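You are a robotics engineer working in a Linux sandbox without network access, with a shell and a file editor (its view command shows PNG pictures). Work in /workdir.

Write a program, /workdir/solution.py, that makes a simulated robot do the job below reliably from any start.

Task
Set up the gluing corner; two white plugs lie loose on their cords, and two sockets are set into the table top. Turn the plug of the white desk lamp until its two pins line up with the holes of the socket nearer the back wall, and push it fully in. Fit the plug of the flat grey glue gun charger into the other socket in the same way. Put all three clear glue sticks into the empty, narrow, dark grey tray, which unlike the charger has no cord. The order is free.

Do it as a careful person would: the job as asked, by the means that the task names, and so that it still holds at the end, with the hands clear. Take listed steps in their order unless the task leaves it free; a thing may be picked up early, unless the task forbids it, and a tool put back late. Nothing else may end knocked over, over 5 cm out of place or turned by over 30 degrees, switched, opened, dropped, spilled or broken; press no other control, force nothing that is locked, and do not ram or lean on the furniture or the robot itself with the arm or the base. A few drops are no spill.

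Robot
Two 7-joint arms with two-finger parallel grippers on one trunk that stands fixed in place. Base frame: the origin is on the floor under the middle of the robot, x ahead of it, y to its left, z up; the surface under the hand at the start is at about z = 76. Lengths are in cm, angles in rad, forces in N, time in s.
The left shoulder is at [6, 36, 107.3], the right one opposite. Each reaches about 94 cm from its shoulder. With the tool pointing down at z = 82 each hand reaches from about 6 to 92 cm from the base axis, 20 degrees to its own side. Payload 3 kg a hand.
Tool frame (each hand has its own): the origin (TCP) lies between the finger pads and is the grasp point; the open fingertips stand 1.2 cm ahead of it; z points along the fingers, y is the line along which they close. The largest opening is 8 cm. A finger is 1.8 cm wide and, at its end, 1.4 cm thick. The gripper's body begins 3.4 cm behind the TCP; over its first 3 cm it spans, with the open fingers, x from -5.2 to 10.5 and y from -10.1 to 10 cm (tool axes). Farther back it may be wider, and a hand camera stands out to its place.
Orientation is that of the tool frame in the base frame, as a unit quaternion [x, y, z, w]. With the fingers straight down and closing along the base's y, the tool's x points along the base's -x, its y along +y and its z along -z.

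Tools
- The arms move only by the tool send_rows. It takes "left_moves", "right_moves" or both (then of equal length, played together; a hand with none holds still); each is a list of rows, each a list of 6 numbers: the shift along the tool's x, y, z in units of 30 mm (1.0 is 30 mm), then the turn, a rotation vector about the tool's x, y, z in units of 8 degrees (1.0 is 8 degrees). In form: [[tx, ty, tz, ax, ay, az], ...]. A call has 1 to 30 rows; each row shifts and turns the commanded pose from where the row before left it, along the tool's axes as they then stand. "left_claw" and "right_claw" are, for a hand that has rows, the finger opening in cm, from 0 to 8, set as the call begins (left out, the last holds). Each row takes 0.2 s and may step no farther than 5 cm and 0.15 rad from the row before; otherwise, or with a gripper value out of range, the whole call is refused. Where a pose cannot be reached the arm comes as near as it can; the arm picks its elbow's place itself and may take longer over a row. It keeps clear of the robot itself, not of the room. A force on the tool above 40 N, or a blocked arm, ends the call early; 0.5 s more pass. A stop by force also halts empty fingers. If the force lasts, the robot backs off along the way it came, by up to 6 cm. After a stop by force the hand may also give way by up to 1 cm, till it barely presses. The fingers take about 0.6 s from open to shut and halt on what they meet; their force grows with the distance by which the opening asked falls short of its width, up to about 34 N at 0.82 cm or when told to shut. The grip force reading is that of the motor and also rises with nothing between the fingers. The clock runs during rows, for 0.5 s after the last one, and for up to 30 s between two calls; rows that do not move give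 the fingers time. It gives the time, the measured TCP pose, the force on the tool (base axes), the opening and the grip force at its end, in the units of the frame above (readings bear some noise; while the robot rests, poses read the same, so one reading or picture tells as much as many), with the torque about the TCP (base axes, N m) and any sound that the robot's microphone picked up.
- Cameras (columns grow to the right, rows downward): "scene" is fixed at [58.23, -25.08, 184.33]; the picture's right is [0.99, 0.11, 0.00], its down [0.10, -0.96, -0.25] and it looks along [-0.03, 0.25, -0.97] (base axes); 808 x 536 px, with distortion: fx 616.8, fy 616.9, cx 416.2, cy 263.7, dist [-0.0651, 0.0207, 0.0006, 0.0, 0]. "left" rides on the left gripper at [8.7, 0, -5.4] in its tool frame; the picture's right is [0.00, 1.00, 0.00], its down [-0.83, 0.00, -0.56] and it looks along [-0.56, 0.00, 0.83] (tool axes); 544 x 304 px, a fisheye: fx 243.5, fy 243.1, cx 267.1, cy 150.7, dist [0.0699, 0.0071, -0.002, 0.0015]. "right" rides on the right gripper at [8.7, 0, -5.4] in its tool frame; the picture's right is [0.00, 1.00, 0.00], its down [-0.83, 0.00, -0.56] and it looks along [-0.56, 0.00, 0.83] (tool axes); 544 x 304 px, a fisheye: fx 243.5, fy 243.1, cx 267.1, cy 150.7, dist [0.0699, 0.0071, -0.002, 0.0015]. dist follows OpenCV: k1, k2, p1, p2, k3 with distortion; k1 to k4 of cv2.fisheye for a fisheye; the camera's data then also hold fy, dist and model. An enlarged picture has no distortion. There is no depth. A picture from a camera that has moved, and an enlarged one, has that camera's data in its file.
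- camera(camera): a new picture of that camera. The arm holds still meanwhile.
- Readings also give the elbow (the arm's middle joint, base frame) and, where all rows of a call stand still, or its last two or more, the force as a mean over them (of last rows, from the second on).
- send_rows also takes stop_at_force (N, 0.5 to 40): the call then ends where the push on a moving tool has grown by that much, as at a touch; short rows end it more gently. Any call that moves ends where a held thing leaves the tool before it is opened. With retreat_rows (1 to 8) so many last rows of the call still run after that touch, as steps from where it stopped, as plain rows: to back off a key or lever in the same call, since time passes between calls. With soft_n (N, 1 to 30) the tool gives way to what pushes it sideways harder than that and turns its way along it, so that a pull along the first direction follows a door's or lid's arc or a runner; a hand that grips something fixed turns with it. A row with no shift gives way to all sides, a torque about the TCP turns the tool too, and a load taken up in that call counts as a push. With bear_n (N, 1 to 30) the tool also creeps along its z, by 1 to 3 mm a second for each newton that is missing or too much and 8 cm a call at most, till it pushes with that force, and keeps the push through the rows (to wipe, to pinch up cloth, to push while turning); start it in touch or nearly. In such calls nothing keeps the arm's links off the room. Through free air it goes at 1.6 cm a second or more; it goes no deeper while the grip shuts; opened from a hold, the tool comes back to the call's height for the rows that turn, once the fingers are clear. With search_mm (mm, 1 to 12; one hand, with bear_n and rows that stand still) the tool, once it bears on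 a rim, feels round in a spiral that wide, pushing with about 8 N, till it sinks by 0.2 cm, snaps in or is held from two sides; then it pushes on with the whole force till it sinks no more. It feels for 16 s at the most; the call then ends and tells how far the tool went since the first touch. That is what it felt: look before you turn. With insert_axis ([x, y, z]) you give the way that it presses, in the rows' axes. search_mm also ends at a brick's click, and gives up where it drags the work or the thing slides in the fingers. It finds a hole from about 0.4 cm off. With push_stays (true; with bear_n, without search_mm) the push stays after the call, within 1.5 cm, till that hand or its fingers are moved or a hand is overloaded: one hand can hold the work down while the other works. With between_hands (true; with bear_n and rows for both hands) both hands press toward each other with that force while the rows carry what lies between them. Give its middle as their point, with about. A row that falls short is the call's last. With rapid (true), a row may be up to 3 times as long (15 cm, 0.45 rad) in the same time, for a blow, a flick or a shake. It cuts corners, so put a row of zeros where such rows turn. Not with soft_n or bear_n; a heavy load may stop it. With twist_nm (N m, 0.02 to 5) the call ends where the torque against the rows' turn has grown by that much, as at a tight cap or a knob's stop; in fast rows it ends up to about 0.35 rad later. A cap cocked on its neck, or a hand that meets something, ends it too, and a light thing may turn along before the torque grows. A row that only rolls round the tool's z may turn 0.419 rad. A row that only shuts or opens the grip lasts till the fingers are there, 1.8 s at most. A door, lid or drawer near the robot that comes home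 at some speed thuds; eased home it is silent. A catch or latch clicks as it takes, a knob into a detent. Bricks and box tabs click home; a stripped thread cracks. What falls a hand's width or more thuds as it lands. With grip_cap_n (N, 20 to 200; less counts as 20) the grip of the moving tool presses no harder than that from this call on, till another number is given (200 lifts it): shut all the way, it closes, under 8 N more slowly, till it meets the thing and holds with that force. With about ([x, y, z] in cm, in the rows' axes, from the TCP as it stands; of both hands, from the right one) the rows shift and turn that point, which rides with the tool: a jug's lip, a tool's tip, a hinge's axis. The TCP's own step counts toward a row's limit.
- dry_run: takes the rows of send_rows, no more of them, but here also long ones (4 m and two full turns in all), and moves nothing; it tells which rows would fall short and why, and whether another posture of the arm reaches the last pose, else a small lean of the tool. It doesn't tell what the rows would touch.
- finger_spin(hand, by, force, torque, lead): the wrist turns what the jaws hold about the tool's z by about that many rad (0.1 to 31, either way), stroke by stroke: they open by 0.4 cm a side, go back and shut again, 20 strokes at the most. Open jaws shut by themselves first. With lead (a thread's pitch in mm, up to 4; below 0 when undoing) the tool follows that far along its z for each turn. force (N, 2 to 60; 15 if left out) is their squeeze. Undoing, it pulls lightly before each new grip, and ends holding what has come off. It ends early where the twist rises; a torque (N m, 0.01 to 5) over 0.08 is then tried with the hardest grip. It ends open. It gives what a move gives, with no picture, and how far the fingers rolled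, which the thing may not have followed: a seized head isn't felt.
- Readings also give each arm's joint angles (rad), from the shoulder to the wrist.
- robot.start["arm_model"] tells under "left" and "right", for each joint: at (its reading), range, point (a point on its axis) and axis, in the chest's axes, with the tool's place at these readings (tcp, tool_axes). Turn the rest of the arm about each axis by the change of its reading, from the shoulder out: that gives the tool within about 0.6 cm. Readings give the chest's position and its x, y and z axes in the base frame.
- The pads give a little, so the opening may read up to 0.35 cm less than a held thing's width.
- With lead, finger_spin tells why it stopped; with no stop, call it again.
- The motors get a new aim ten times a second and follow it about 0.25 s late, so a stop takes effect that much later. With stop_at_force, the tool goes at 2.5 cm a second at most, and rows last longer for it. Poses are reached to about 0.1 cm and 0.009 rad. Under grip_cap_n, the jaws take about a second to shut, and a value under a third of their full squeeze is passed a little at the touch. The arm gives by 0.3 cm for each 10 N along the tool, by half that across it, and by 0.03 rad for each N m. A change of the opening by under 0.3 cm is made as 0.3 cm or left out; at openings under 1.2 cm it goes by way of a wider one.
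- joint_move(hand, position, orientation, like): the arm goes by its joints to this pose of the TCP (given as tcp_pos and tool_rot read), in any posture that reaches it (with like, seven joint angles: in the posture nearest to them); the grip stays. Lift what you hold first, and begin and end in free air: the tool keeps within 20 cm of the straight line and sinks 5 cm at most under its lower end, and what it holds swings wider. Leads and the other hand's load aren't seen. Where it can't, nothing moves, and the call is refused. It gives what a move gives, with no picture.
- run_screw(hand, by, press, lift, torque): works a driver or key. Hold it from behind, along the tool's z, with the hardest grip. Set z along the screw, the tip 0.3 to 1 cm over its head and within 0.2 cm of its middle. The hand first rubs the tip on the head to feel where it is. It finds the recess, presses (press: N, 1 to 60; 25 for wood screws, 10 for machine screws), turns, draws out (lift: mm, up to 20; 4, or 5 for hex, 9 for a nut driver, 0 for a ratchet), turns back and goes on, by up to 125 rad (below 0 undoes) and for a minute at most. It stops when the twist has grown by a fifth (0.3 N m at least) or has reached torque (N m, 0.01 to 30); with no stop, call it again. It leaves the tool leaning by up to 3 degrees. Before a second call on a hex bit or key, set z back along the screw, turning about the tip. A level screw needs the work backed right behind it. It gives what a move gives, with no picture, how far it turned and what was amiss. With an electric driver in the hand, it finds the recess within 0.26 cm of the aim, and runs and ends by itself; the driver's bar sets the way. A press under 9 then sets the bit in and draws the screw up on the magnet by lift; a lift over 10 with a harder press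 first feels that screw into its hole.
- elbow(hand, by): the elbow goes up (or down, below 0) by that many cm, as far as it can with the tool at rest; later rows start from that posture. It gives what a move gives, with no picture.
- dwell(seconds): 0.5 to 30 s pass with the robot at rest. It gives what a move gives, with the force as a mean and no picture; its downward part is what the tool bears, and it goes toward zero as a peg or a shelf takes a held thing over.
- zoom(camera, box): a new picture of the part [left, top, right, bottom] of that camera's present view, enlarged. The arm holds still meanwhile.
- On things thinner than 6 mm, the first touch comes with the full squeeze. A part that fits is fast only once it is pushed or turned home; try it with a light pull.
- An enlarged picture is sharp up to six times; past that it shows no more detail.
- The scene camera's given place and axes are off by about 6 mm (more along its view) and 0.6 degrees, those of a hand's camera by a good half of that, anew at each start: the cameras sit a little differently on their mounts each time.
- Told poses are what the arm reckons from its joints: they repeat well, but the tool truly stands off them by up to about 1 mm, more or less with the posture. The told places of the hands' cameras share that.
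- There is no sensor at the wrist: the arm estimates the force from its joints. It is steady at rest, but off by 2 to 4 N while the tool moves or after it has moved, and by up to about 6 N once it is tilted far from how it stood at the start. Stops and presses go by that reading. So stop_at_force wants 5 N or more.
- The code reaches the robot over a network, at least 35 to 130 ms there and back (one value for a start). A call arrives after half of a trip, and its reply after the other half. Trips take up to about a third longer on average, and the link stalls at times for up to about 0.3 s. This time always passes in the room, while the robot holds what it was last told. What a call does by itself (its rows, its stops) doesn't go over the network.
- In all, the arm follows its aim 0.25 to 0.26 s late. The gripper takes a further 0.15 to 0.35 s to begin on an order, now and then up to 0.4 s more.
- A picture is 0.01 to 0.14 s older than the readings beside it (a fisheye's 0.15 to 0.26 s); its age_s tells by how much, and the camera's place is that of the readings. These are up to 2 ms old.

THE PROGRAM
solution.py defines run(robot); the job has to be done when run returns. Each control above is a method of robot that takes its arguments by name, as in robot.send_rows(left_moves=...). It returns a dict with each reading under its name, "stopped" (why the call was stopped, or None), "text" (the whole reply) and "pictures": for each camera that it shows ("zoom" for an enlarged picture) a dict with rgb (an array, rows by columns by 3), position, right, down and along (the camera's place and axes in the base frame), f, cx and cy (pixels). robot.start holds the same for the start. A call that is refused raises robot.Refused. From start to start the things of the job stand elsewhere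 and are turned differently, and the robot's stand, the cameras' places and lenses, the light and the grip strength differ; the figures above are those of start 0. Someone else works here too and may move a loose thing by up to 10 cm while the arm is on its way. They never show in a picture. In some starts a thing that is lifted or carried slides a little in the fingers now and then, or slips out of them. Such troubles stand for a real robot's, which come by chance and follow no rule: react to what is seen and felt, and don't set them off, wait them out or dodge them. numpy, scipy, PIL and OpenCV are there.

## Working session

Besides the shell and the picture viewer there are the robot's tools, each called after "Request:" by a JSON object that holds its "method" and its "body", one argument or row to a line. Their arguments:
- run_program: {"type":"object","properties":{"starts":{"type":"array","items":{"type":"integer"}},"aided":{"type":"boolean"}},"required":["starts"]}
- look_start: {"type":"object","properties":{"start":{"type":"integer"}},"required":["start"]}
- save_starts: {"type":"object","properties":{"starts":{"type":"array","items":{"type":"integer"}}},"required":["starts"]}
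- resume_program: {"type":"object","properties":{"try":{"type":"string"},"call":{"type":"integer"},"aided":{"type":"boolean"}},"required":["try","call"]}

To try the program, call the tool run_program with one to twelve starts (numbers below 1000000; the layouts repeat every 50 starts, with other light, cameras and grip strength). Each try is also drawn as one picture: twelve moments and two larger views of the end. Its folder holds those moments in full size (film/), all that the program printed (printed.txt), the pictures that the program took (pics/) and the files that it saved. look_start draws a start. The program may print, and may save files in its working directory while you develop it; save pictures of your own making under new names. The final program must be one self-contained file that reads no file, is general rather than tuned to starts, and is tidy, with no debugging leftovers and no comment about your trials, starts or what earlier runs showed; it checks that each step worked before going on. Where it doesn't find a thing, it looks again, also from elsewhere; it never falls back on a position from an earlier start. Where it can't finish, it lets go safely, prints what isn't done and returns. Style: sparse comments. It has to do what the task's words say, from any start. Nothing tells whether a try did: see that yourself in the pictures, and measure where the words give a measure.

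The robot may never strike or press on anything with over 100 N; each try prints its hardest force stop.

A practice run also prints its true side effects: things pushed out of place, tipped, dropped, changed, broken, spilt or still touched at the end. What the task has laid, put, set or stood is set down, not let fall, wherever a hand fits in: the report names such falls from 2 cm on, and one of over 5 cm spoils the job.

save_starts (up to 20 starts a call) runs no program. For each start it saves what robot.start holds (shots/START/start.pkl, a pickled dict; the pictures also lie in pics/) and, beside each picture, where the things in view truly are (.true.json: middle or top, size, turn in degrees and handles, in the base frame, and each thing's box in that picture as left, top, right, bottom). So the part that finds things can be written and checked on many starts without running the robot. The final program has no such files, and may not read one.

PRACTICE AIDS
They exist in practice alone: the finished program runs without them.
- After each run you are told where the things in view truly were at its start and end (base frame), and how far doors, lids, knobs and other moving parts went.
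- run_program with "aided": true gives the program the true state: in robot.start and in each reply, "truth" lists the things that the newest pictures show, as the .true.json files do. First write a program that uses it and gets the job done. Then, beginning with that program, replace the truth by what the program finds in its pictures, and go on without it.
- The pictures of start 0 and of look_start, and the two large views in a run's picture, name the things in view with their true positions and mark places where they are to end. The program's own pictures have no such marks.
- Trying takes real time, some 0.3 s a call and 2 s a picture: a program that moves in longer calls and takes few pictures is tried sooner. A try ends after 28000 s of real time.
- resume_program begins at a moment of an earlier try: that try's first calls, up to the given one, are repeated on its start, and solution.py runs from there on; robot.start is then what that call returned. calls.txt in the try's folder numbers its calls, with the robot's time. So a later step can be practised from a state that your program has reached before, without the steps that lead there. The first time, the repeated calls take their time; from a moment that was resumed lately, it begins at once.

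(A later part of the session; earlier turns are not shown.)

```bash
cd /workdir && cat src/a_geom.py src/c_cam.py src/d_fit.py
```

```text
"""Gluing corner: plug in the lamp and the charger, and put the glue sticks into their tray."""

import collections
import copy
import itertools

import cv2
import numpy as np
from scipy import ndimage, optimize
from scipy.spatial import cKDTree
from scipy.spatial.transform import Rotation

UP = np.array([0.0, 0.0, 1.0])
DOWN_TOOL = np.diag([1.0, -1.0, -1.0])
TABLE_Z = 76.0


# ---------------------------------------------------------------- geometry

def unit(a):
    a = np.asarray(a, float)
    return a / np.maximum(np.linalg.norm(a, axis=-1, keepdims=True), 1e-12)


def norm(a):
    return np.linalg.norm(a, axis=-1)


def dot(a, b):
    return (a * b).sum(-1)


def wrap(angle, period=2 * np.pi):
    return (angle + period / 2) % period - period / 2


def heading(angle):
    return np.stack([np.cos(angle), np.sin(angle), 0 * angle], -1)


def bearing(v):
    return np.arctan2(v[..., 1], v[..., 0])


def rot(v):
    v = np.asarray(v, float)
    return Rotation.from_rotvec(v.reshape(-1, 3)).as_matrix().reshape(v.shape + (3,))


def rotvec(R):
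    return Rotation.from_matrix(R.reshape(-1, 3, 3)).as_rotvec().reshape(R.shape[:-1])


def turned(R, v):
    return (R @ np.asarray(v, float)[..., None])[..., 0]


def inv(R):
    return np.swapaxes(R, -1, -2)


def yawed(angle):
    return rot(np.multiply.outer(angle, UP))


def tool_frame(azimuth, pitch=0.0):
    """Tool x points along azimuth; the fingers lean that way by pitch."""
    return yawed(azimuth) @ rot(np.multiply.outer(pitch, [0, -1.0, 0])) @ DOWN_TOOL


def swing_twist(R):
    """Splits a tool frame into its lean (a level rotation vector) and its azimuth."""
    z = R[..., 2]
    swing = unit(np.cross(-UP, z)) * np.arccos(np.clip(-z[..., 2], -1, 1))[..., None]
    return swing, bearing((rot(-swing) @ R)[..., 0])


def from_swing_twist(swing, azimuth):
    return rot(swing) @ yawed(azimuth) @ DOWN_TOOL


def box_distance(points, half):
    d = np.abs(points) - half
    return norm(np.maximum(d, 0)) + np.minimum(d.max(-1), 0)


# ---------------------------------------------------------------- pictures

class View:
    """One picture with its camera."""

    def __init__(self, data):
        self.rgb = data.get("rgb")
        self.position = np.array(data["position"], float)
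        axes = np.array([data["right"], data["down"], data["along"]], float)
        self.axes = Rotation.from_matrix(axes).as_matrix()
        self.focal = np.array([data["f"], data.get("fy", data["f"])])
        self.centre = np.array([data["cx"], data["cy"]])
        self.model, self.dist = data.get("model"), data.get("dist")
        self.size = np.array(self.rgb.shape[1::-1])
        self.cache = {}

    def corrected(self, shift, turn):
        """Applies a mounting error, given in the camera's own axes."""
        view = copy.copy(self)
        view.position, view.axes = self.position + shift @ self.axes, rot(-turn) @ self.axes
        return view

    def project(self, points):
        x, y, z = np.moveaxis((np.asarray(points, float) - self.position) @ self.axes.T, -1, 0)
        k = self.dist
        if self.model == "fisheye":
            r = np.maximum(np.hypot(x, y), 1e-9)
            t = np.arctan2(r, z)
            scale = t * (1 + k[0] * t ** 2 + k[1] * t ** 4 + k[2] * t ** 6 + k[3] * t ** 8) / r
            a, b = x * scale, y * scale
        else:
            z = np.maximum(z, 1e-3)
            a, b = x / z, y / z
            if self.model == "radial":
                r2 = np.minimum(a * a + b * b, 2.5)
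                gain = 1 + k[0] * r2 + k[1] * r2 ** 2 + k[4] * r2 ** 3
                a, b = (a * gain + 2 * k[2] * a * b + k[3] * (r2 + 2 * a * a),
                        b * gain + k[2] * (r2 + 2 * b * b) + 2 * k[3] * a * b)
        return np.stack([a, b], -1) * self.focal + self.centre

    def shows(self, points, border=2):
        px = self.project(points)
        return ((px > border) & (px < self.size - 1 - border)).all(-1)

    def pixel(self, point):
        """Width of a pixel, in cm, at that point."""
        return abs(dot(np.asarray(point) - self.position, self.axes[2])) / self.focal[0]

    def at_height(self, points, z):
        """Where the sight lines through these points meet the height z."""
        ray = np.asarray(points, float) - self.position
        return self.position + ray * ((z - self.position[2]) / ray[..., 2])[..., None]

    def log_grey(self, blur):
        blur = round(max(blur, 0.7), 1)
        if blur not in self.cache:
            grey = cv2.GaussianBlur(self.rgb.astype(np.float32).mean(2), (0, 0), blur)
            self.cache[blur] = np.log(grey + 6)
        return self.cache[blur]


def sample(image, px):
    flat = np.asarray(px, np.float32).reshape(-1, 2)
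    padded = np.resize(flat, (len(flat) // 256 + 1, 256, 2))
    values = cv2.remap(image.astype(np.float32, copy=False), padded, None, cv2.INTER_LINEAR,
                       borderMode=cv2.BORDER_REPLICATE)
    return values.reshape(-1, *image.shape[2:])[:len(flat)].reshape(np.shape(px)[:-1] + image.shape[2:])


class TopView:
    """Pictures redrawn as seen from straight above, on the level plane through origin."""

    def __init__(self, views, origin, angle, x_range, y_range, step):
        self.origin, self.step, self.angle = np.asarray(origin, float), step, angle
        self.axes = yawed(angle).T[:2]
        self.corner = np.array([x_range[0], y_range[0]])
        self.eye = views[0].position
        xs, ys = np.arange(*x_range, step), np.arange(*y_range, step)
        points = self.origin + xs[None, :, None] * self.axes[0] + ys[:, None, None] * self.axes[1]
        total = np.zeros(points.shape, np.float32)
        weight = np.zeros(points.shape[:2], np.float32)
        for view in views:
            px = view.project(points).astype(np.float32)
            inset = np.minimum(px, view.size - 1 - px).min(-1)
            if inset.max() <= 1:
                continue
            pixel = view.pixel(points[inset > 1].mean(0))
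            rgb = view.rgb.astype(np.float32)
            if step > 1.3 * pixel:
                rgb = cv2.GaussianBlur(rgb, (0, 0), 0.45 * step / pixel)
            part = cv2.remap(rgb, px[..., 0], px[..., 1], cv2.INTER_LINEAR)
            share = (np.clip((inset - 1) / 25, 0, 1) / pixel ** 4).astype(np.float32)
            total += part * share[..., None]
            weight += share
        self.seen = weight > 0
        self.rgb = total / np.maximum(weight, 1e-9)[..., None]
        self.rgb[~self.seen] = np.median(self.rgb[self.seen], axis=0) if self.seen.any() else 1
        self.grey = np.log(self.rgb.mean(2) + 6)
        self.blue = np.log((self.rgb[..., 1:].mean(2) + 6) / (self.rgb[..., 0] + 6))

    def world(self, px):
        return self.origin + (np.asarray(px, float) * self.step + self.corner) @ self.axes

    def pixels(self, points):
        """Where points show in this view, their height above its plane allowed for."""
        ray = np.asarray(points, float) - self.eye
        on_plane = self.eye + ray * ((self.origin[2] - self.eye[2]) / ray[..., 2])[..., None]
        return ((on_plane - self.origin) @ self.axes.T - self.corner) / self.step

    def blurred(self, cm, image=None):
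        return cv2.GaussianBlur(self.grey if image is None else image, (0, 0), cm / self.step)

    def grid(self):
        rows, columns = np.indices(self.grey.shape)
        return self.world(np.stack([columns, rows], -1))



# ---------------------------------------------------------------- outline fitting

class EdgeMap:
    """The sharp edges that a picture shows round one place, sorted by direction."""

    BINS = 16

    def __init__(self, view, centre, radius):
        self.eye = view.position
        along = unit(centre - self.eye)
        right = unit(np.cross(view.axes[1], along))
        self.axes = np.array([right, np.cross(along, right), along])
        pixel = view.pixel(centre)
        self.step = max(0.7 * pixel, radius / 150)
        self.half = int(radius / self.step)
        self.focal = norm(centre - self.eye) / self.step
        line = np.arange(-self.half, self.half + 1) * self.step
        px = view.project(centre + line[None, :, None] * right + line[:, None, None] * self.axes[1])
        self.seen = ((px > 3) & (px < view.size - 4)).all(-1)
        self.grey = sample(view.log_grey(0.4 * self.step / pixel), px)
        self.width = max(1.0, 1.1 * pixel / self.step)
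        fine, wide = (np.abs([cv2.filter2D(self.grey, -1, self.kernel(k, s * self.width))
                              for k in range(self.BINS)]) for s in (1, 2.2))
        response = np.maximum(fine - 0.8 * wide, 0)
        reach = np.ones((2 * int(2 * self.width) + 1,) * 2)
        noise = np.median(np.abs(fine - wide)[:, self.seen])
        level = cv2.dilate(response.max(0), reach) + 3 * noise + 0.0005
        self.sharp = (response / level) ** 2 * self.seen
        self.spreads = {}

    def kernel(self, k, width):
        angle = np.pi * k / self.BINS
        y, x = np.mgrid[-12:13, -12:13]
        across, along = x * np.cos(angle) + y * np.sin(angle), y * np.cos(angle) - x * np.sin(angle)
        kernel = across * np.exp(-0.5 * (across / width) ** 2 - 0.5 * (along / 3.5) ** 2)
        return (kernel / (kernel * across).sum()).astype(np.float32)

    def spread(self, slack):
        if slack not in self.spreads:
            maps = self.sharp
            n = int(slack / self.step)
            if n:
                bowl = -0.7 * (np.arange(-n, n + 1) / (n + 0.5)) ** 2
                maps = ndimage.grey_dilation(maps, structure=bowl[None, None])
                maps = ndimage.grey_dilation(maps, structure=bowl[None, :, None])
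            self.spreads[slack] = maps
        return self.spreads[slack]

    def project(self, points):
        local = (points - self.eye) @ self.axes.T
        return local[..., :2] / local[..., 2:] * self.focal + self.half

    def support(self, points, tangents, slack):
        """How well an edge runs through each point along its tangent, from 0 to 1."""
        px = self.project(points)
        way = self.project(points + 0.05 * tangents) - px
        k = np.rint(np.arctan2(way[..., 0], -way[..., 1]) / np.pi * self.BINS).astype(int) % self.BINS
        maps = self.spread(slack)
        px = np.clip(px, 0, 2 * self.half)
        px[..., 1] += k * maps.shape[1]
        return sample(maps.reshape(-1, maps.shape[2]), px)


def climb(score, starts, spread, rounds=6, tries=40, shrink=0.7):
    """Improves each start by a narrowing random search; returns them, best first, with scores."""
    random = np.random.default_rng(0)
    best = np.array(starts, float, ndmin=2)
    count, size = best.shape
    steps = np.tile(np.diag(np.broadcast_to(spread, size).astype(float)), (count, 1, 1))
    mean, rows, elite = best.copy(), np.arange(count), max(tries // 6, 3)
    for _ in range(rounds):
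        trials = mean[:, None] + random.standard_normal((count, tries, steps.shape[1])) @ steps
        trials[:, 0], trials[:, 1] = best, mean
        values = score(trials.reshape(-1, size)).reshape(count, tries)
        order = np.argsort(-values, axis=1)[:, :elite]
        chosen = trials[rows[:, None], order]
        moved = (chosen - mean[:, None]) * 0.5 / np.sqrt(elite)
        steps = np.linalg.qr(np.concatenate([steps * shrink, moved], 1), mode="r")
        best, mean, top = chosen[:, 0], chosen.mean(1), values[rows, order[:, 0]]
    order = np.argsort(-top)
    return best[order], top[order]


PLUG_HALF = np.array([1.8, 2.0, 1.225])
PLUG_ROUND = 0.5
PIN_TIPS = np.array([[-0.95, 0, -3.075], [0.95, 0, -3.075]])
SLEEVE_END = np.array([0, -3.35, 0.15])


def box_edges(half, counts):
    """Points on a box's edges, each with its direction, outward diagonal and share of length."""
    rows = []
    for axis, count in enumerate(counts):
        for signs in itertools.product((-1, 1), repeat=2):
            out = np.insert(np.array(signs, float), axis, 0)
            way = np.eye(3)[axis]
            for t in (np.arange(count) + 0.5) / count * 2 - 1:
                rows.append([*(out + t * way) * half, *way, *out, 2 * half[axis] / count])
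    rows = np.array(rows)
    return rows[:, :3], rows[:, 3:6], rows[:, 6:9], rows[:, 9]


class PlugShape:
    """Outline of a plug: a rounded box with pins toward -z and the cord's sleeve toward -y."""

    def __init__(self, density):
        self.core = PLUG_HALF - PLUG_ROUND
        points, ways, outs, lengths = box_edges(self.core, (density, density, density // 2))
        self.edges = len(points)
        along = np.linspace(-2.2, -3.2, density // 2 + 1)
        sleeve = np.array([(0, y, SLEEVE_END[2]) for y in along] * 2)
        self.sides = np.repeat([-1.0, 1.0], len(along))[:, None]
        self.points = np.concatenate([points, sleeve])
        self.ways = np.concatenate([ways, np.tile([0, 1.0, 0], (len(sleeve), 1))])
        self.lengths = np.concatenate([lengths, np.full(len(sleeve), 2.2 / len(along))])
        self.outs = outs

    def outline(self, eye):
        """Outline points and their weights, for eyes given in the plug's frame."""
        sight = unit(eye[:, None] - self.points)
        normal = np.cross(self.ways, sight)
        weight = norm(normal) * self.lengths
        normal, n = unit(normal), self.edges
        normal[:, :n] *= np.sign(dot(normal[:, :n], self.outs))[..., None]
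        normal[:, n:] *= self.sides
        weight[:, :n] *= (normal[:, :n] * self.outs).min(-1) > -1e-6
        points = self.points + PLUG_ROUND * normal
        for depth in (0.5, 1.4):
            ahead = points[:, n:] + depth * sight[:, n:]
            weight[:, n:] *= box_distance(ahead, self.core) > PLUG_ROUND
        return points, weight

    def match(self, maps, centres, frames, slack, hidden=None):
        total = 0
        for edge_map in maps:
            points, weight = self.outline(turned(inv(frames), edge_map.eye - centres))
            points = points @ inv(frames) + centres[:, None]
            if hidden is not None:
                weight = weight * ~hidden(points)
            support = edge_map.support(points, self.ways @ inv(frames), slack)
            total = total + (support * weight).sum(1) / (weight.sum(1) + 1)
        return total / len(maps)


ROUGH_PLUG, FINE_PLUG = PlugShape(4), PlugShape(8)


def rest_height(frames):
    """Height of a plug's middle over the level surface that it rests on."""
    up = frames[..., 2, :]
    body = np.abs(up) @ (PLUG_HALF - PLUG_ROUND) + PLUG_ROUND
    return np.maximum(np.maximum(body, (-up @ PIN_TIPS.T).max(-1)), 0.5 - up @ SLEEVE_END)
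```

```bash
cd /workdir && cat src/e_find.py src/f_cord.py
```

```text
# ---------------------------------------------------------------- finding things

SOCKET_SPACING = 19.5
PLATE_HALF = np.array([4.2, 4.2])
PLATE_Z = TABLE_Z + 0.9
HOLES = np.array([[0, -0.95, 0], [0, 0.95, 0]])
TRAY_HALF = np.array([6.5, 3.0, 0.9])
CHARGER_HALF = np.array([5.9, 3.3, 1.05])
STICK_HALF, STICK_RADIUS = 5.0, 0.35
# Edges of a finger's black pad, y counted from its gripping face.
PAD_EDGES = np.array([[[0.88, 0.1, 0.93], [0.88, 0.93, 0.93]], [[0.88, 0.93, 0.73], [0.88, 0.93, -0.58]],
                      [[-0.88, 0.1, -0.58], [-0.88, 0.8, -0.58]], [[0.88, 0.8, -0.58], [-0.88, 0.8, -0.58]]])


class Pose:
    def __init__(self, centre, frame, score=0.0):
        self.centre, self.frame, self.score = np.array(centre, float), frame, score

    def world(self, local):
        return self.centre + np.asarray(local, float) @ self.frame.T

    def carrying(self, other):
        return Pose(self.world(other.centre), self.frame @ other.frame, other.score)

    def inverse(self):
        return Pose(self.local(np.zeros(3)), self.frame.T, self.score)

    def raised(self, height):
        return Pose(self.centre + height * UP, self.frame, self.score)

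    def local(self, points):
        return (np.asarray(points, float) - self.centre) @ self.frame

    @property
    def tilt(self):
        return np.arccos(np.clip(self.frame[2, 2], -1, 1))


def rectangle(half, spacing, trim=0.0):
    """Points round a level rectangle, with their outward normals."""
    points, normals = [], []
    for axis, sign in itertools.product((0, 1), (-1, 1)):
        length = half[1 - axis] - trim
        for t in np.linspace(-length, length, int(2 * length / spacing) + 2):
            normals.append(sign * np.eye(3)[axis])
            points.append(normals[-1] * half[axis] + t * np.eye(3)[1 - axis])
    return np.array(points), np.array(normals)


def outline_maps(top, outline, angles, blur, floor, image=None):
    """For each angle, how clearly a light (above 0) or dark shape lies round each pixel."""
    gy, gx = np.gradient(top.blurred(blur, image))
    level = np.hypot(gx, gy) + floor * top.step / blur
    points, normals = outline
    reach = int(norm(points).max() / top.step) + 2
    maps = []
    for angle in angles:
        turn = yawed(angle - top.angle)
        at = np.rint(points @ turn.T / top.step).astype(int) + reach
        total = 0
        for slope, share in zip((gx, gy), (normals @ turn.T).T):
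            kernel = np.zeros((2 * reach + 1,) * 2, np.float32)
            np.add.at(kernel, (at[:, 1], at[:, 0]), -share / len(points))
            total = total + cv2.filter2D(slope / level, -1, kernel, borderType=cv2.BORDER_CONSTANT)
        maps.append(total)
    return np.array(maps)


def filled_maps(top, half, angles, image):
    """For each angle, the mean of an image over an oblong round each pixel."""
    reach = int(norm(half[:2]) / top.step) + 1
    y, x = np.mgrid[-reach:reach + 1, -reach:reach + 1] * top.step
    kernels = [(np.abs(np.dstack([x, y]) @ yawed(angle - top.angle)[:2, :2]) < half[:2]).all(2) for angle in angles]
    return np.array([cv2.filter2D(image.astype(np.float32), -1, kernel / kernel.sum()) for kernel in kernels])


def peaks(top, maps, angles, apart, count):
    """The best places of a stack of score maps, as level poses."""
    best, found = maps.max(0) * top.seen, []
    for _ in range(count):
        row, column = np.unravel_index(best.argmax(), best.shape)
        if best[row, column] <= 0:
            break
        angle = angles[maps[:, row, column].argmax()]
        found.append(Pose(top.world([column, row]), yawed(angle), best[row, column]))
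        cv2.circle(best, (int(column), int(row)), int(apart / top.step), 0, -1)
    return found


def table_candidates(views):
    """Likely places of the pair of sockets, as poses at the far one with x toward the wall."""
    top = TopView(views, [0, 0, PLATE_Z], 0.0, (25, 115), (-105, 75), 0.3)
    angles = np.radians(np.arange(-80, 81, 2.5))
    maps = np.maximum(outline_maps(top, rectangle(PLATE_HALF, top.step, 0.4), angles, 0.3, 0.01), 0)
    maps += np.clip(top.blurred(2.0) - top.blurred(0.7), 0, 0.05) * 3 * (maps > 0.15)
    for k, angle in enumerate(angles):
        shift = heading(angle)[1::-1] * SOCKET_SPACING / top.step
        near = ndimage.shift(maps[k], np.rint(shift), order=0)
        maps[k] = np.sqrt(maps[k] * near)
    return peaks(top, maps, angles, 5.0, 4)


def fit_socket(view, guess, reach):
    """Refines a socket's place by its plate, its ring and its holes."""
    edge_map = EdgeMap(view, guess.centre, 6.5 + reach)
    points, normals = rectangle(PLATE_HALF - 0.05, 0.8, 0.8)
    points[:, 2] = -0.1
    round_ = heading(np.linspace(0, 2 * np.pi, 16, endpoint=False))
    points = np.concatenate([points, 2.5 * round_, *(hole + 0.28 * round_ for hole in HOLES)])
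    tangents = np.cross(UP, np.concatenate([normals, round_, round_, round_]))
    dark = cv2.GaussianBlur(edge_map.grey, (0, 0), 0.7 / edge_map.step)
    dark -= cv2.GaussianBlur(edge_map.grey, (0, 0), 0.15 / edge_map.step)

    def score(x, slack):
        turn, centre = inv(guess.frame @ yawed(x[:, 2])), guess.centre + x[:, None] * [1, 1, 0]
        holes = sample(dark, edge_map.project(centre + HOLES @ turn))
        outline = edge_map.support(centre + points @ turn, tangents @ turn, slack)
        return outline.mean(1) + 0.3 * np.tanh(holes).mean(1)

    line = np.arange(-reach, reach + 0.01, 0.2)
    x = np.array(list(itertools.product(line, line, (-0.04, 0, 0.04))))
    x = x[np.argsort(-score(x, 0.2))[:3]]
    x, _ = climb(lambda x: score(x, 0.1), x, [0.08, 0.08, 0.02])
    x, value = climb(lambda x: score(x, 0), x[:1], [0.03, 0.03, 0.01])
    return Pose(guess.centre + x[0] * [1, 1, 0], guess.frame @ yawed(x[0, 2]), value[0])


def table_view(views, table, z, step, along=(-74, 9), across=(-14, 64)):
    return TopView(views, [*table.centre[:2], z], bearing(table.frame[:, 0]), along, across, step)


def box_candidates(top, free):
    """Dark, bluish oblongs like the tray and the charger, each with how dark it is inside."""
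    angles = np.radians(np.arange(0, 180, 3.0))
    half = (TRAY_HALF + CHARGER_HALF) / 2
    grey, blue = (image - np.median(image[free & top.seen]) for image in (top.grey, top.blurred(0.2, top.blue)))
    tinted = np.clip(blue / 0.05, 0, 1) * np.clip((0.4 - blue) / 0.1, 0, 1)
    maps = -outline_maps(top, rectangle(half, top.step, 0.4), angles, 0.4, 0.06, grey - 3 * np.clip(blue, -0.05, 0.15))
    maps *= filled_maps(top, half - 0.8, angles, tinted) * free
    inside, outside = (rectangle(half + grow, 0.5)[0] for grow in (-1.8, 2.5))
    found = [box for box in peaks(top, maps, angles, 3.0, 5) if box.score > 0.3]
    for box in found:
        box.dark = (np.percentile(sample(grey, top.pixels(box.world(outside))), 65)
                    - np.median(sample(grey, top.pixels(box.world(inside)))))
    return found


def spot(view, points, size):
    """How much darker than its surroundings the darkest of these places is."""
    blur = size / view.pixel(points.reshape(-1, 3)[0])
    px = view.project(points)
    return (sample(view.log_grey(3 * blur), px) - sample(view.log_grey(blur), px)).max(-1)


def fit_charger(view, guess):
    """The charger's pose, x toward its cord: the end without the dot. Its two brass contacts score."""
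    charger = fit_rims(view, guess, CHARGER_RIMS, 1.0, 0.3)
    top = TopView([view], charger.centre, bearing(charger.frame[:, 0]), (-4, 4), (-2, 2), 0.05)
    brass = top.blurred(0.4, top.blue) - top.blurred(0.08, top.blue)
    contacts = np.minimum(brass[20:60, 36:76], 0.06) + np.minimum(brass[20:60, 84:124], 0.06)
    evidence = max(contacts.max() - 3 * np.percentile(np.abs(brass), 85), 0) / 0.12
    near = np.array(list(itertools.product(np.arange(5.1, 5.9, 0.1), np.arange(-0.4, 0.5, 0.1), [0.1])))
    front, back = (spot(view, charger.world(near * [side, 1, 1]), 0.1) for side in (1, -1))
    return Pose(charger.centre, charger.frame @ yawed(np.pi * (front > back)),
                guess.score + charger.score + 0.6 * evidence)


def find_lamp(top):
    """The lamp's round foot, x toward its key."""
    round_ = heading(np.linspace(0, 2 * np.pi, 200, endpoint=False))
    maps = outline_maps(top, (7.6 * round_, round_), [0], 0.35, 0.015)
    for lamp in peaks(top, maps, [0.0], 4.0, 1):
        dark = top.blurred(1.5) - top.blurred(0.5)
        key = np.max([sample(dark, top.pixels(lamp.world(r * round_))) for r in (4.5, 5, 5.5)], 0).argmax()
        if lamp.score > 0.45:
            return Pose(lamp.centre - 2 * UP, yawed(bearing(round_[key])), lamp.score)
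    return None


def fit_rims(view, guess, rims, reach, sink=0.0):
    """Refines a level pose by rectangles on the thing, given as (half sizes, height)."""
    edge_map = EdgeMap(view, guess.centre, 8.0 + reach)
    parts = [rectangle(half, 0.7, 0.6) for half, _ in rims]
    points = np.concatenate([part[0] + z * UP for part, (_, z) in zip(parts, rims)])
    tangents = np.cross(UP, np.concatenate([part[1] for part in parts]))

    def score(x, slack):
        turn = inv(guess.frame @ yawed(x[:, 3]))
        at = guess.centre + x[:, None, :3] + points @ turn
        return edge_map.support(at, tangents @ turn, slack).mean(1) - 0.02 * x[:, 2] ** 2

    line = np.arange(-reach, reach + 0.01, 0.25)
    x = np.array(list(itertools.product(line, line, [0], (-0.06, -0.03, 0, 0.03, 0.06))))
    x = x[np.argsort(-score(x, 0.25))[:6]]
    x, _ = climb(lambda x: score(x, 0.12), x, [0.12, 0.12, sink, 0.015])
    x, value = climb(lambda x: score(x, 0), x[:3], [0.05, 0.05, sink, 0.008])
    return Pose(guess.centre + x[0, :3], guess.frame @ yawed(x[0, 3]), value[0])


TRAY_RIMS = [((6.5, 3.0), 0.9), ((6.3, 2.8), 0.9), ((6.5, 3.0), -0.9)]
CHARGER_RIMS = [((5.9, 3.3), -1.0), ((5.9, 3.3), 0.1), ((4.9, 2.85), 1.05), ((4.55, 2.5), 1.05)]


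def plug_candidates(top, free, count):
    angles = np.radians(np.arange(0, 180, 10.0))
    maps = outline_maps(top, rectangle(PLUG_HALF, top.step, 0.4), angles, 0.2, 0.004)
    rough = np.abs(top.blurred(0.1) - top.blurred(0.3))
    maps -= np.minimum(8 * top.blurred(0.6, rough), 0.2)
    grey, blue = (top.blurred(0.6, image) - np.median(image[free]) for image in (top.grey, top.blue))
    return peaks(top, maps * (free & (grey > -0.3) & (np.abs(blue) < 0.055)), angles, 3.0, count)


def fit_plug(views, guess, reach, floor=TABLE_Z):
    """Finds the full pose of a loose plug near a point."""
    maps = [EdgeMap(view, guess, 4.5 + reach) for view in views]

    def pose(x):
        frames = yawed(x[:, 2]) @ rot(x[:, 3:6] * [1, 1, 0])
        points = guess + x[:, :2] @ maps[0].axes[:2]
        return views[0].at_height(points, floor + rest_height(frames) + x[:, 5]), frames

    def score(shape, slack):
        return lambda x: (shape.match(maps, *pose(x), slack)
                          - 0.1 * norm(x[:, 3:5]) ** 2 - 0.04 * x[:, 5] ** 2)

    line = np.arange(-reach, reach + 0.01, 0.4)
    yaws = np.arange(24) * np.pi / 12
    x = np.array(list(itertools.product(line, line, yaws, (-0.4, 0, 0.4), [0], [0])))
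    values = score(ROUGH_PLUG, 0.4)(x)
    kind = (x[:, 2] / (np.pi / 2) + 0.01).astype(int) * 3 + np.sign(x[:, 3]) + 1
    x = np.array([x[kind == k][values[kind == k].argmax()] for k in range(12)])
    x, _ = climb(score(ROUGH_PLUG, 0.2), x, [0.2, 0.2, 0.1, 0.2, 0.12, 0.2], 7)
    x, _ = climb(score(FINE_PLUG, 0.08), x[:6], [0.06, 0.06, 0.04, 0.08, 0.08, 0.3], 8)
    x, values = climb(score(FINE_PLUG, 0), x[:3], [0.02, 0.02, 0.015, 0.03, 0.03, 0.2], 8)
    centres, frames = pose(x)
    return Pose(centres[0], frames[0], values[0])


def fit_held_plug(view, tool, guess):
    """A plug's pose in the tool frame; the pads leave it free only in their own plane."""
    edge_map = EdgeMap(view, tool.world(guess.centre), 4.2)
    flush = rot(np.cross(guess.frame[:, 0], [0, np.sign(guess.frame[1, 0]), 0])) @ guess.frame

    def pose(x):
        return guess.centre * [1, 0, 1] + x[:, :3], rot(x[:, 3:]) @ flush

    def score(shape, slack):
        def value(x):
            centres, frames = pose(x)
            doubt = norm(x / [1.5, 0.2, 1.5, 0.06, 0.7, 0.06]) ** 2
            return shape.match([edge_map], tool.world(centres), tool.frame @ frames, slack) - 0.03 * doubt
        return value

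    line = np.arange(-1.2, 1.21, 0.15)
    pitches = np.radians(np.arange(-40, 41, 5))
    x = np.array(list(itertools.product(line, [0], line, [0], pitches, [0])))
    values = score(ROUGH_PLUG, 0.15)(x).reshape(-1, len(pitches))
    x = x.reshape(-1, len(pitches), 6)[values.argmax(0), np.arange(len(pitches))]
    x, _ = climb(score(FINE_PLUG, 0.08), x, [0.08, 0.04, 0.08, 0.01, 0.04, 0.01], 6)
    x, values = climb(score(FINE_PLUG, 0), x[:6], [0.03, 0.02, 0.03, 0.005, 0.02, 0.005], 12, 60, 0.8)
    centres, frames = pose(x)
    return Pose(centres[0], frames[0], values[0])


def faint_marks(top, free):
    """Fine detail of the plain surface, and a mask of where the surface is plain."""
    scaled = np.clip((top.grey - np.median(top.grey[free])) * 100 + 170, 0, 255).astype(np.uint8)
    coarse = cv2.medianBlur(scaled, 2 * int(1.0 / top.step) + 1)
    jump = cv2.morphologyEx(coarse, cv2.MORPH_GRADIENT, np.ones((2 * int(0.2 / top.step) + 1,) * 2))
    tint = top.blurred(0.15, top.blue)
    plain = free & top.seen & (jump < 11) & (np.abs(scaled - coarse.astype(int)) < 28)
    plain &= ndimage.binary_erosion(np.abs(tint - np.percentile(tint[free], 65)) < 0.08, border_value=1,
                                    iterations=int(0.2 / top.step) + 1)
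    parts, _ = ndimage.label(plain)
    plain &= (np.bincount(parts.ravel()) * top.step ** 2 > 15)[parts]
    weight = plain.astype(np.float32)
    fine, wide = (top.blurred(cm, top.grey * weight) / (top.blurred(cm, weight) + 1e-6) for cm in (0.08, 0.35))
    return (fine - wide) * weight, weight


def stick_candidates(top, free, angles, count):
    """Faint straight marks that are as long as a glue stick and end there."""
    fine, weight = faint_marks(top, free)
    if not weight.any():
        return []
    noise = np.median(np.abs(fine[weight > 0]))
    height, width = fine.shape
    size = int(np.hypot(height, width))
    cells = lambda cm: int(round(cm / top.step))
    across = lambda image: cv2.blur(image, (1, cells(0.55) * 2 + 1))
    maps = []
    for angle in angles:
        warp = cv2.getRotationMatrix2D((width / 2, height / 2), np.degrees(angle - top.angle), 1)
        warp[:, 2] += (size - np.array([width, height])) / 2
        piece, valid = (cv2.blur(cv2.warpAffine(image, warp, (size, size)), (cells(1.0) * 2 + 1, 1))
                        for image in (fine, weight))
        inner, known = ([np.roll(image, cells(at), 1) for at in (-4, -2, 0, 2, 4)] for image in (piece, valid))
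        mean, share = sum(inner) / np.maximum(sum(known), 3), across(sum(known) / 5)
        power = across(mean * mean)
        misfit = across(sum((part - mean * w) ** 2 for part, w in zip(inner, known))) / 5
        beyond = sum(np.abs(across(np.roll(piece, cells(at), 1) * mean)) for at in (-6.4, 6.4))
        beside = np.minimum(np.roll(power, cells(1.3), 0), np.roll(power, -cells(1.3), 0))
        value = (power - misfit - beyond) / (power + 2 * beside + noise ** 2 + (power / 0.04) ** 2 + 1e-9)
        value *= power / (cv2.dilate(power, np.ones((cells(2), 1))) + 1e-12) * np.minimum(share + 0.1, 1)
        maps.append(cv2.warpAffine(value, warp, (width, height), flags=cv2.WARP_INVERSE_MAP | 1) * free)
    found = []
    for stick in peaks(top, np.array(maps), angles, 1.2, 4 * count):
        if all(segment_gap(stick, other) > 1.0 for other in found):
            found.append(stick)
    return found[:count]


def segment_gap(a, b):
    """Mean distance of one stick's middle part from another stick's line."""
    local = b.local(a.world(np.outer((-2, 0, 2), [1, 0, 0])))
    return box_distance(local[:, :2], np.array([STICK_HALF, 0])).mean()


def fit_stick(view, guess):
    """Refines a stick's place; the score tells how crisp and how well bounded its mark is."""
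    step = 0.05
    top = TopView([view], guess.centre, bearing(guess.frame[:, 0]), (-9, 9.01), (-3, 3.01), step)
    fine, weight = faint_marks(top, top.seen)
    along, across = np.arange(-180, 181) * step, np.arange(-40, 41) * step

    def strip(image, slope):
        px = np.stack(np.broadcast_arrays(along + 9, across[:, None] + 3 + slope * along), -1)
        return sample(image, px / step)

    def profile(patch, valid, span):
        return (patch * valid)[:, span].sum(1) / (valid[:, span].sum(1) + 10)

    middle, core = np.abs(along) < 4, np.abs(across) < 1.0
    slope = max(np.linspace(-0.08, 0.08, 33),
                key=lambda s: norm(np.diff(profile(strip(fine, s), strip(weight, s), middle))[core[1:]]))
    patch, valid = strip(fine, slope), strip(weight, slope)
    shape = profile(patch, valid, middle)
    crisp = shape - ndimage.gaussian_filter1d(shape, 0.1 / step)
    energy = ndimage.uniform_filter1d(crisp ** 2, int(0.9 / step))
    offset = across[(ndimage.gaussian_filter1d(energy, 4) * core).argmax()]
    near = np.abs(across - offset) < 0.6
    presence = shape[near] @ patch[near] / (shape[near] @ shape[near] + 1e-12)
    evidence = np.clip(presence - 0.5, -0.6, 0.6) * valid[near].mean(0) ** 2
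    fit = ndimage.uniform_filter1d(evidence, int(2 * STICK_HALF / step) + 1, mode="constant")
    shift = along[(fit - 0.001 * along ** 2 - (np.abs(along) > 2)).argmax()]
    inside = np.abs(along - shift) < STICK_HALF
    ends = np.abs(np.abs(along - shift) - STICK_HALF - 1.5) < 1.2
    known = valid[near].mean(0) ** 2
    bounded = (evidence[inside].sum() / (known[inside].sum() + 1)
               - (evidence + 0.5 * known)[ends].sum() / (known[ends].sum() + 1))
    floor = np.median(np.abs(crisp[np.abs(across - offset) > 0.9])) + 1e-4
    yellow = strip(np.log((top.rgb[..., 1] + 6) / (top.rgb[..., 2] + 6)), slope)
    sides = [(np.abs(across - offset - s) < 0.3)[:, None] & inside & (valid > 0.9) for s in (-1, 1)]
    border = abs(np.median(yellow[sides[0]]) - np.median(yellow[sides[1]])) if min(map(np.sum, sides)) > 500 else 0
    score = min(crisp[near].std() / floor / 7, shape[near].std() / 0.01, bounded / 0.35, 0.02 / (border + 1e-6), 1)
    return Pose(guess.world([shift, offset + slope * shift, 0]), guess.frame @ yawed(slope), score)


# ---------------------------------------------------------------- cords

CORD_LENGTH = {"lamp": 21.5, "charger": 19.5}
CORD_STEP = 0.5
CORD_TURNS = 32
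OUTLET = {"lamp": np.array([0.5, 8.0, 0.6]), "charger": np.array([5.9, 0, -0.4])}


def cord_maps(top):
    """For each direction, how much each place looks like a light cord running that way."""
    reach = int(0.9 / top.step)
    y, x = np.mgrid[-reach:reach + 1, -reach:reach + 1] * top.step
    maps = []
    for angle in np.arange(CORD_TURNS // 2) * 2 * np.pi / CORD_TURNS:
        along, across = x * np.cos(angle) + y * np.sin(angle), y * np.cos(angle) - x * np.sin(angle)
        bands = [np.exp(-0.5 * ((across - at) / width) ** 2 - 0.5 * (along / 0.25) ** 2)
                 for at, width in ((0, 0.12), (-0.42, 0.08), (0.42, 0.08))]
        middle, left, right = (cv2.filter2D(top.grey, -1, band / band.sum()) for band in bands)
        maps.append(np.minimum(middle - left, middle - right))
    maps = np.array(maps)
    best = maps.max(0)
    return np.tanh(np.maximum(maps, 0) / 0.08) * (np.maximum(maps, 0) / (np.maximum(best, 0) + 0.005)) ** 2


def trace_cord(top, maps, covered, start, way, length):
    """The likeliest paths of a cord from a point on, step by step; covered places count as neutral."""
    px, turn = top.pixels(start)[None], np.array([bearing(way) - top.angle])
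    gain, steps = np.zeros(1), []
    bends = np.array([-0.9, -0.6, -0.4, -0.2, 0, 0.2, 0.4, 0.6, 0.9, np.pi])
    cost = np.minimum(1.2 * bends ** 2 + 0.2 * np.abs(bends), 3.0)
    size = np.array(top.grey.shape[::-1])
    for _ in range(int(length / CORD_STEP)):
        parent = np.repeat(np.arange(len(px)), len(bends))
        turn = (turn[:, None] + bends).ravel()
        px = px[parent] + heading(turn)[:, :2] * CORD_STEP / top.step
        column, row = np.clip(np.rint(px).astype(int), 0, size - 1).T
        k = np.rint(turn / (2 * np.pi) * CORD_TURNS).astype(int) % CORD_TURNS
        look = maps[k % len(maps), row, column]
        look = np.where(covered[row, column], np.maximum(look, 0.35), look)
        gain = (gain[:, None] - cost).ravel() + 2 * (np.minimum(look, 0.6) - 0.6)
        order = np.argsort(-gain)
        cell = (np.rint(px[order] * top.step / 0.25) @ [1, 1000] * CORD_TURNS + k[order]).astype(int)
        keep = order[np.sort(np.unique(cell, return_index=True)[1])[:6000]]
        px, turn, gain = px[keep], turn[keep], gain[keep]
        steps.append((top.world(px), turn + top.angle, gain, parent[keep]))
    return steps


def cord_to(steps, end, full):
    """The traced path that best ends at a point after about a cord's length, with its score."""
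    options = []
    for n, (points, _, gain, _) in enumerate(steps):
        length = (n + 1) * CORD_STEP
        value = gain - 4 * np.maximum(norm((points - end)[:, :2]) - 0.8, 0)
        value -= max(full - 1.5 - length, 0) + 3 * max(length - full, 0)
        options.append((value.max(), n, value.argmax()))
    score, n, k = max(options)
    path = []
    for points, _, _, parent in steps[n::-1]:
        path.append(points[k])
        k = parent[k]
    return score, np.array(path[::-1])
```

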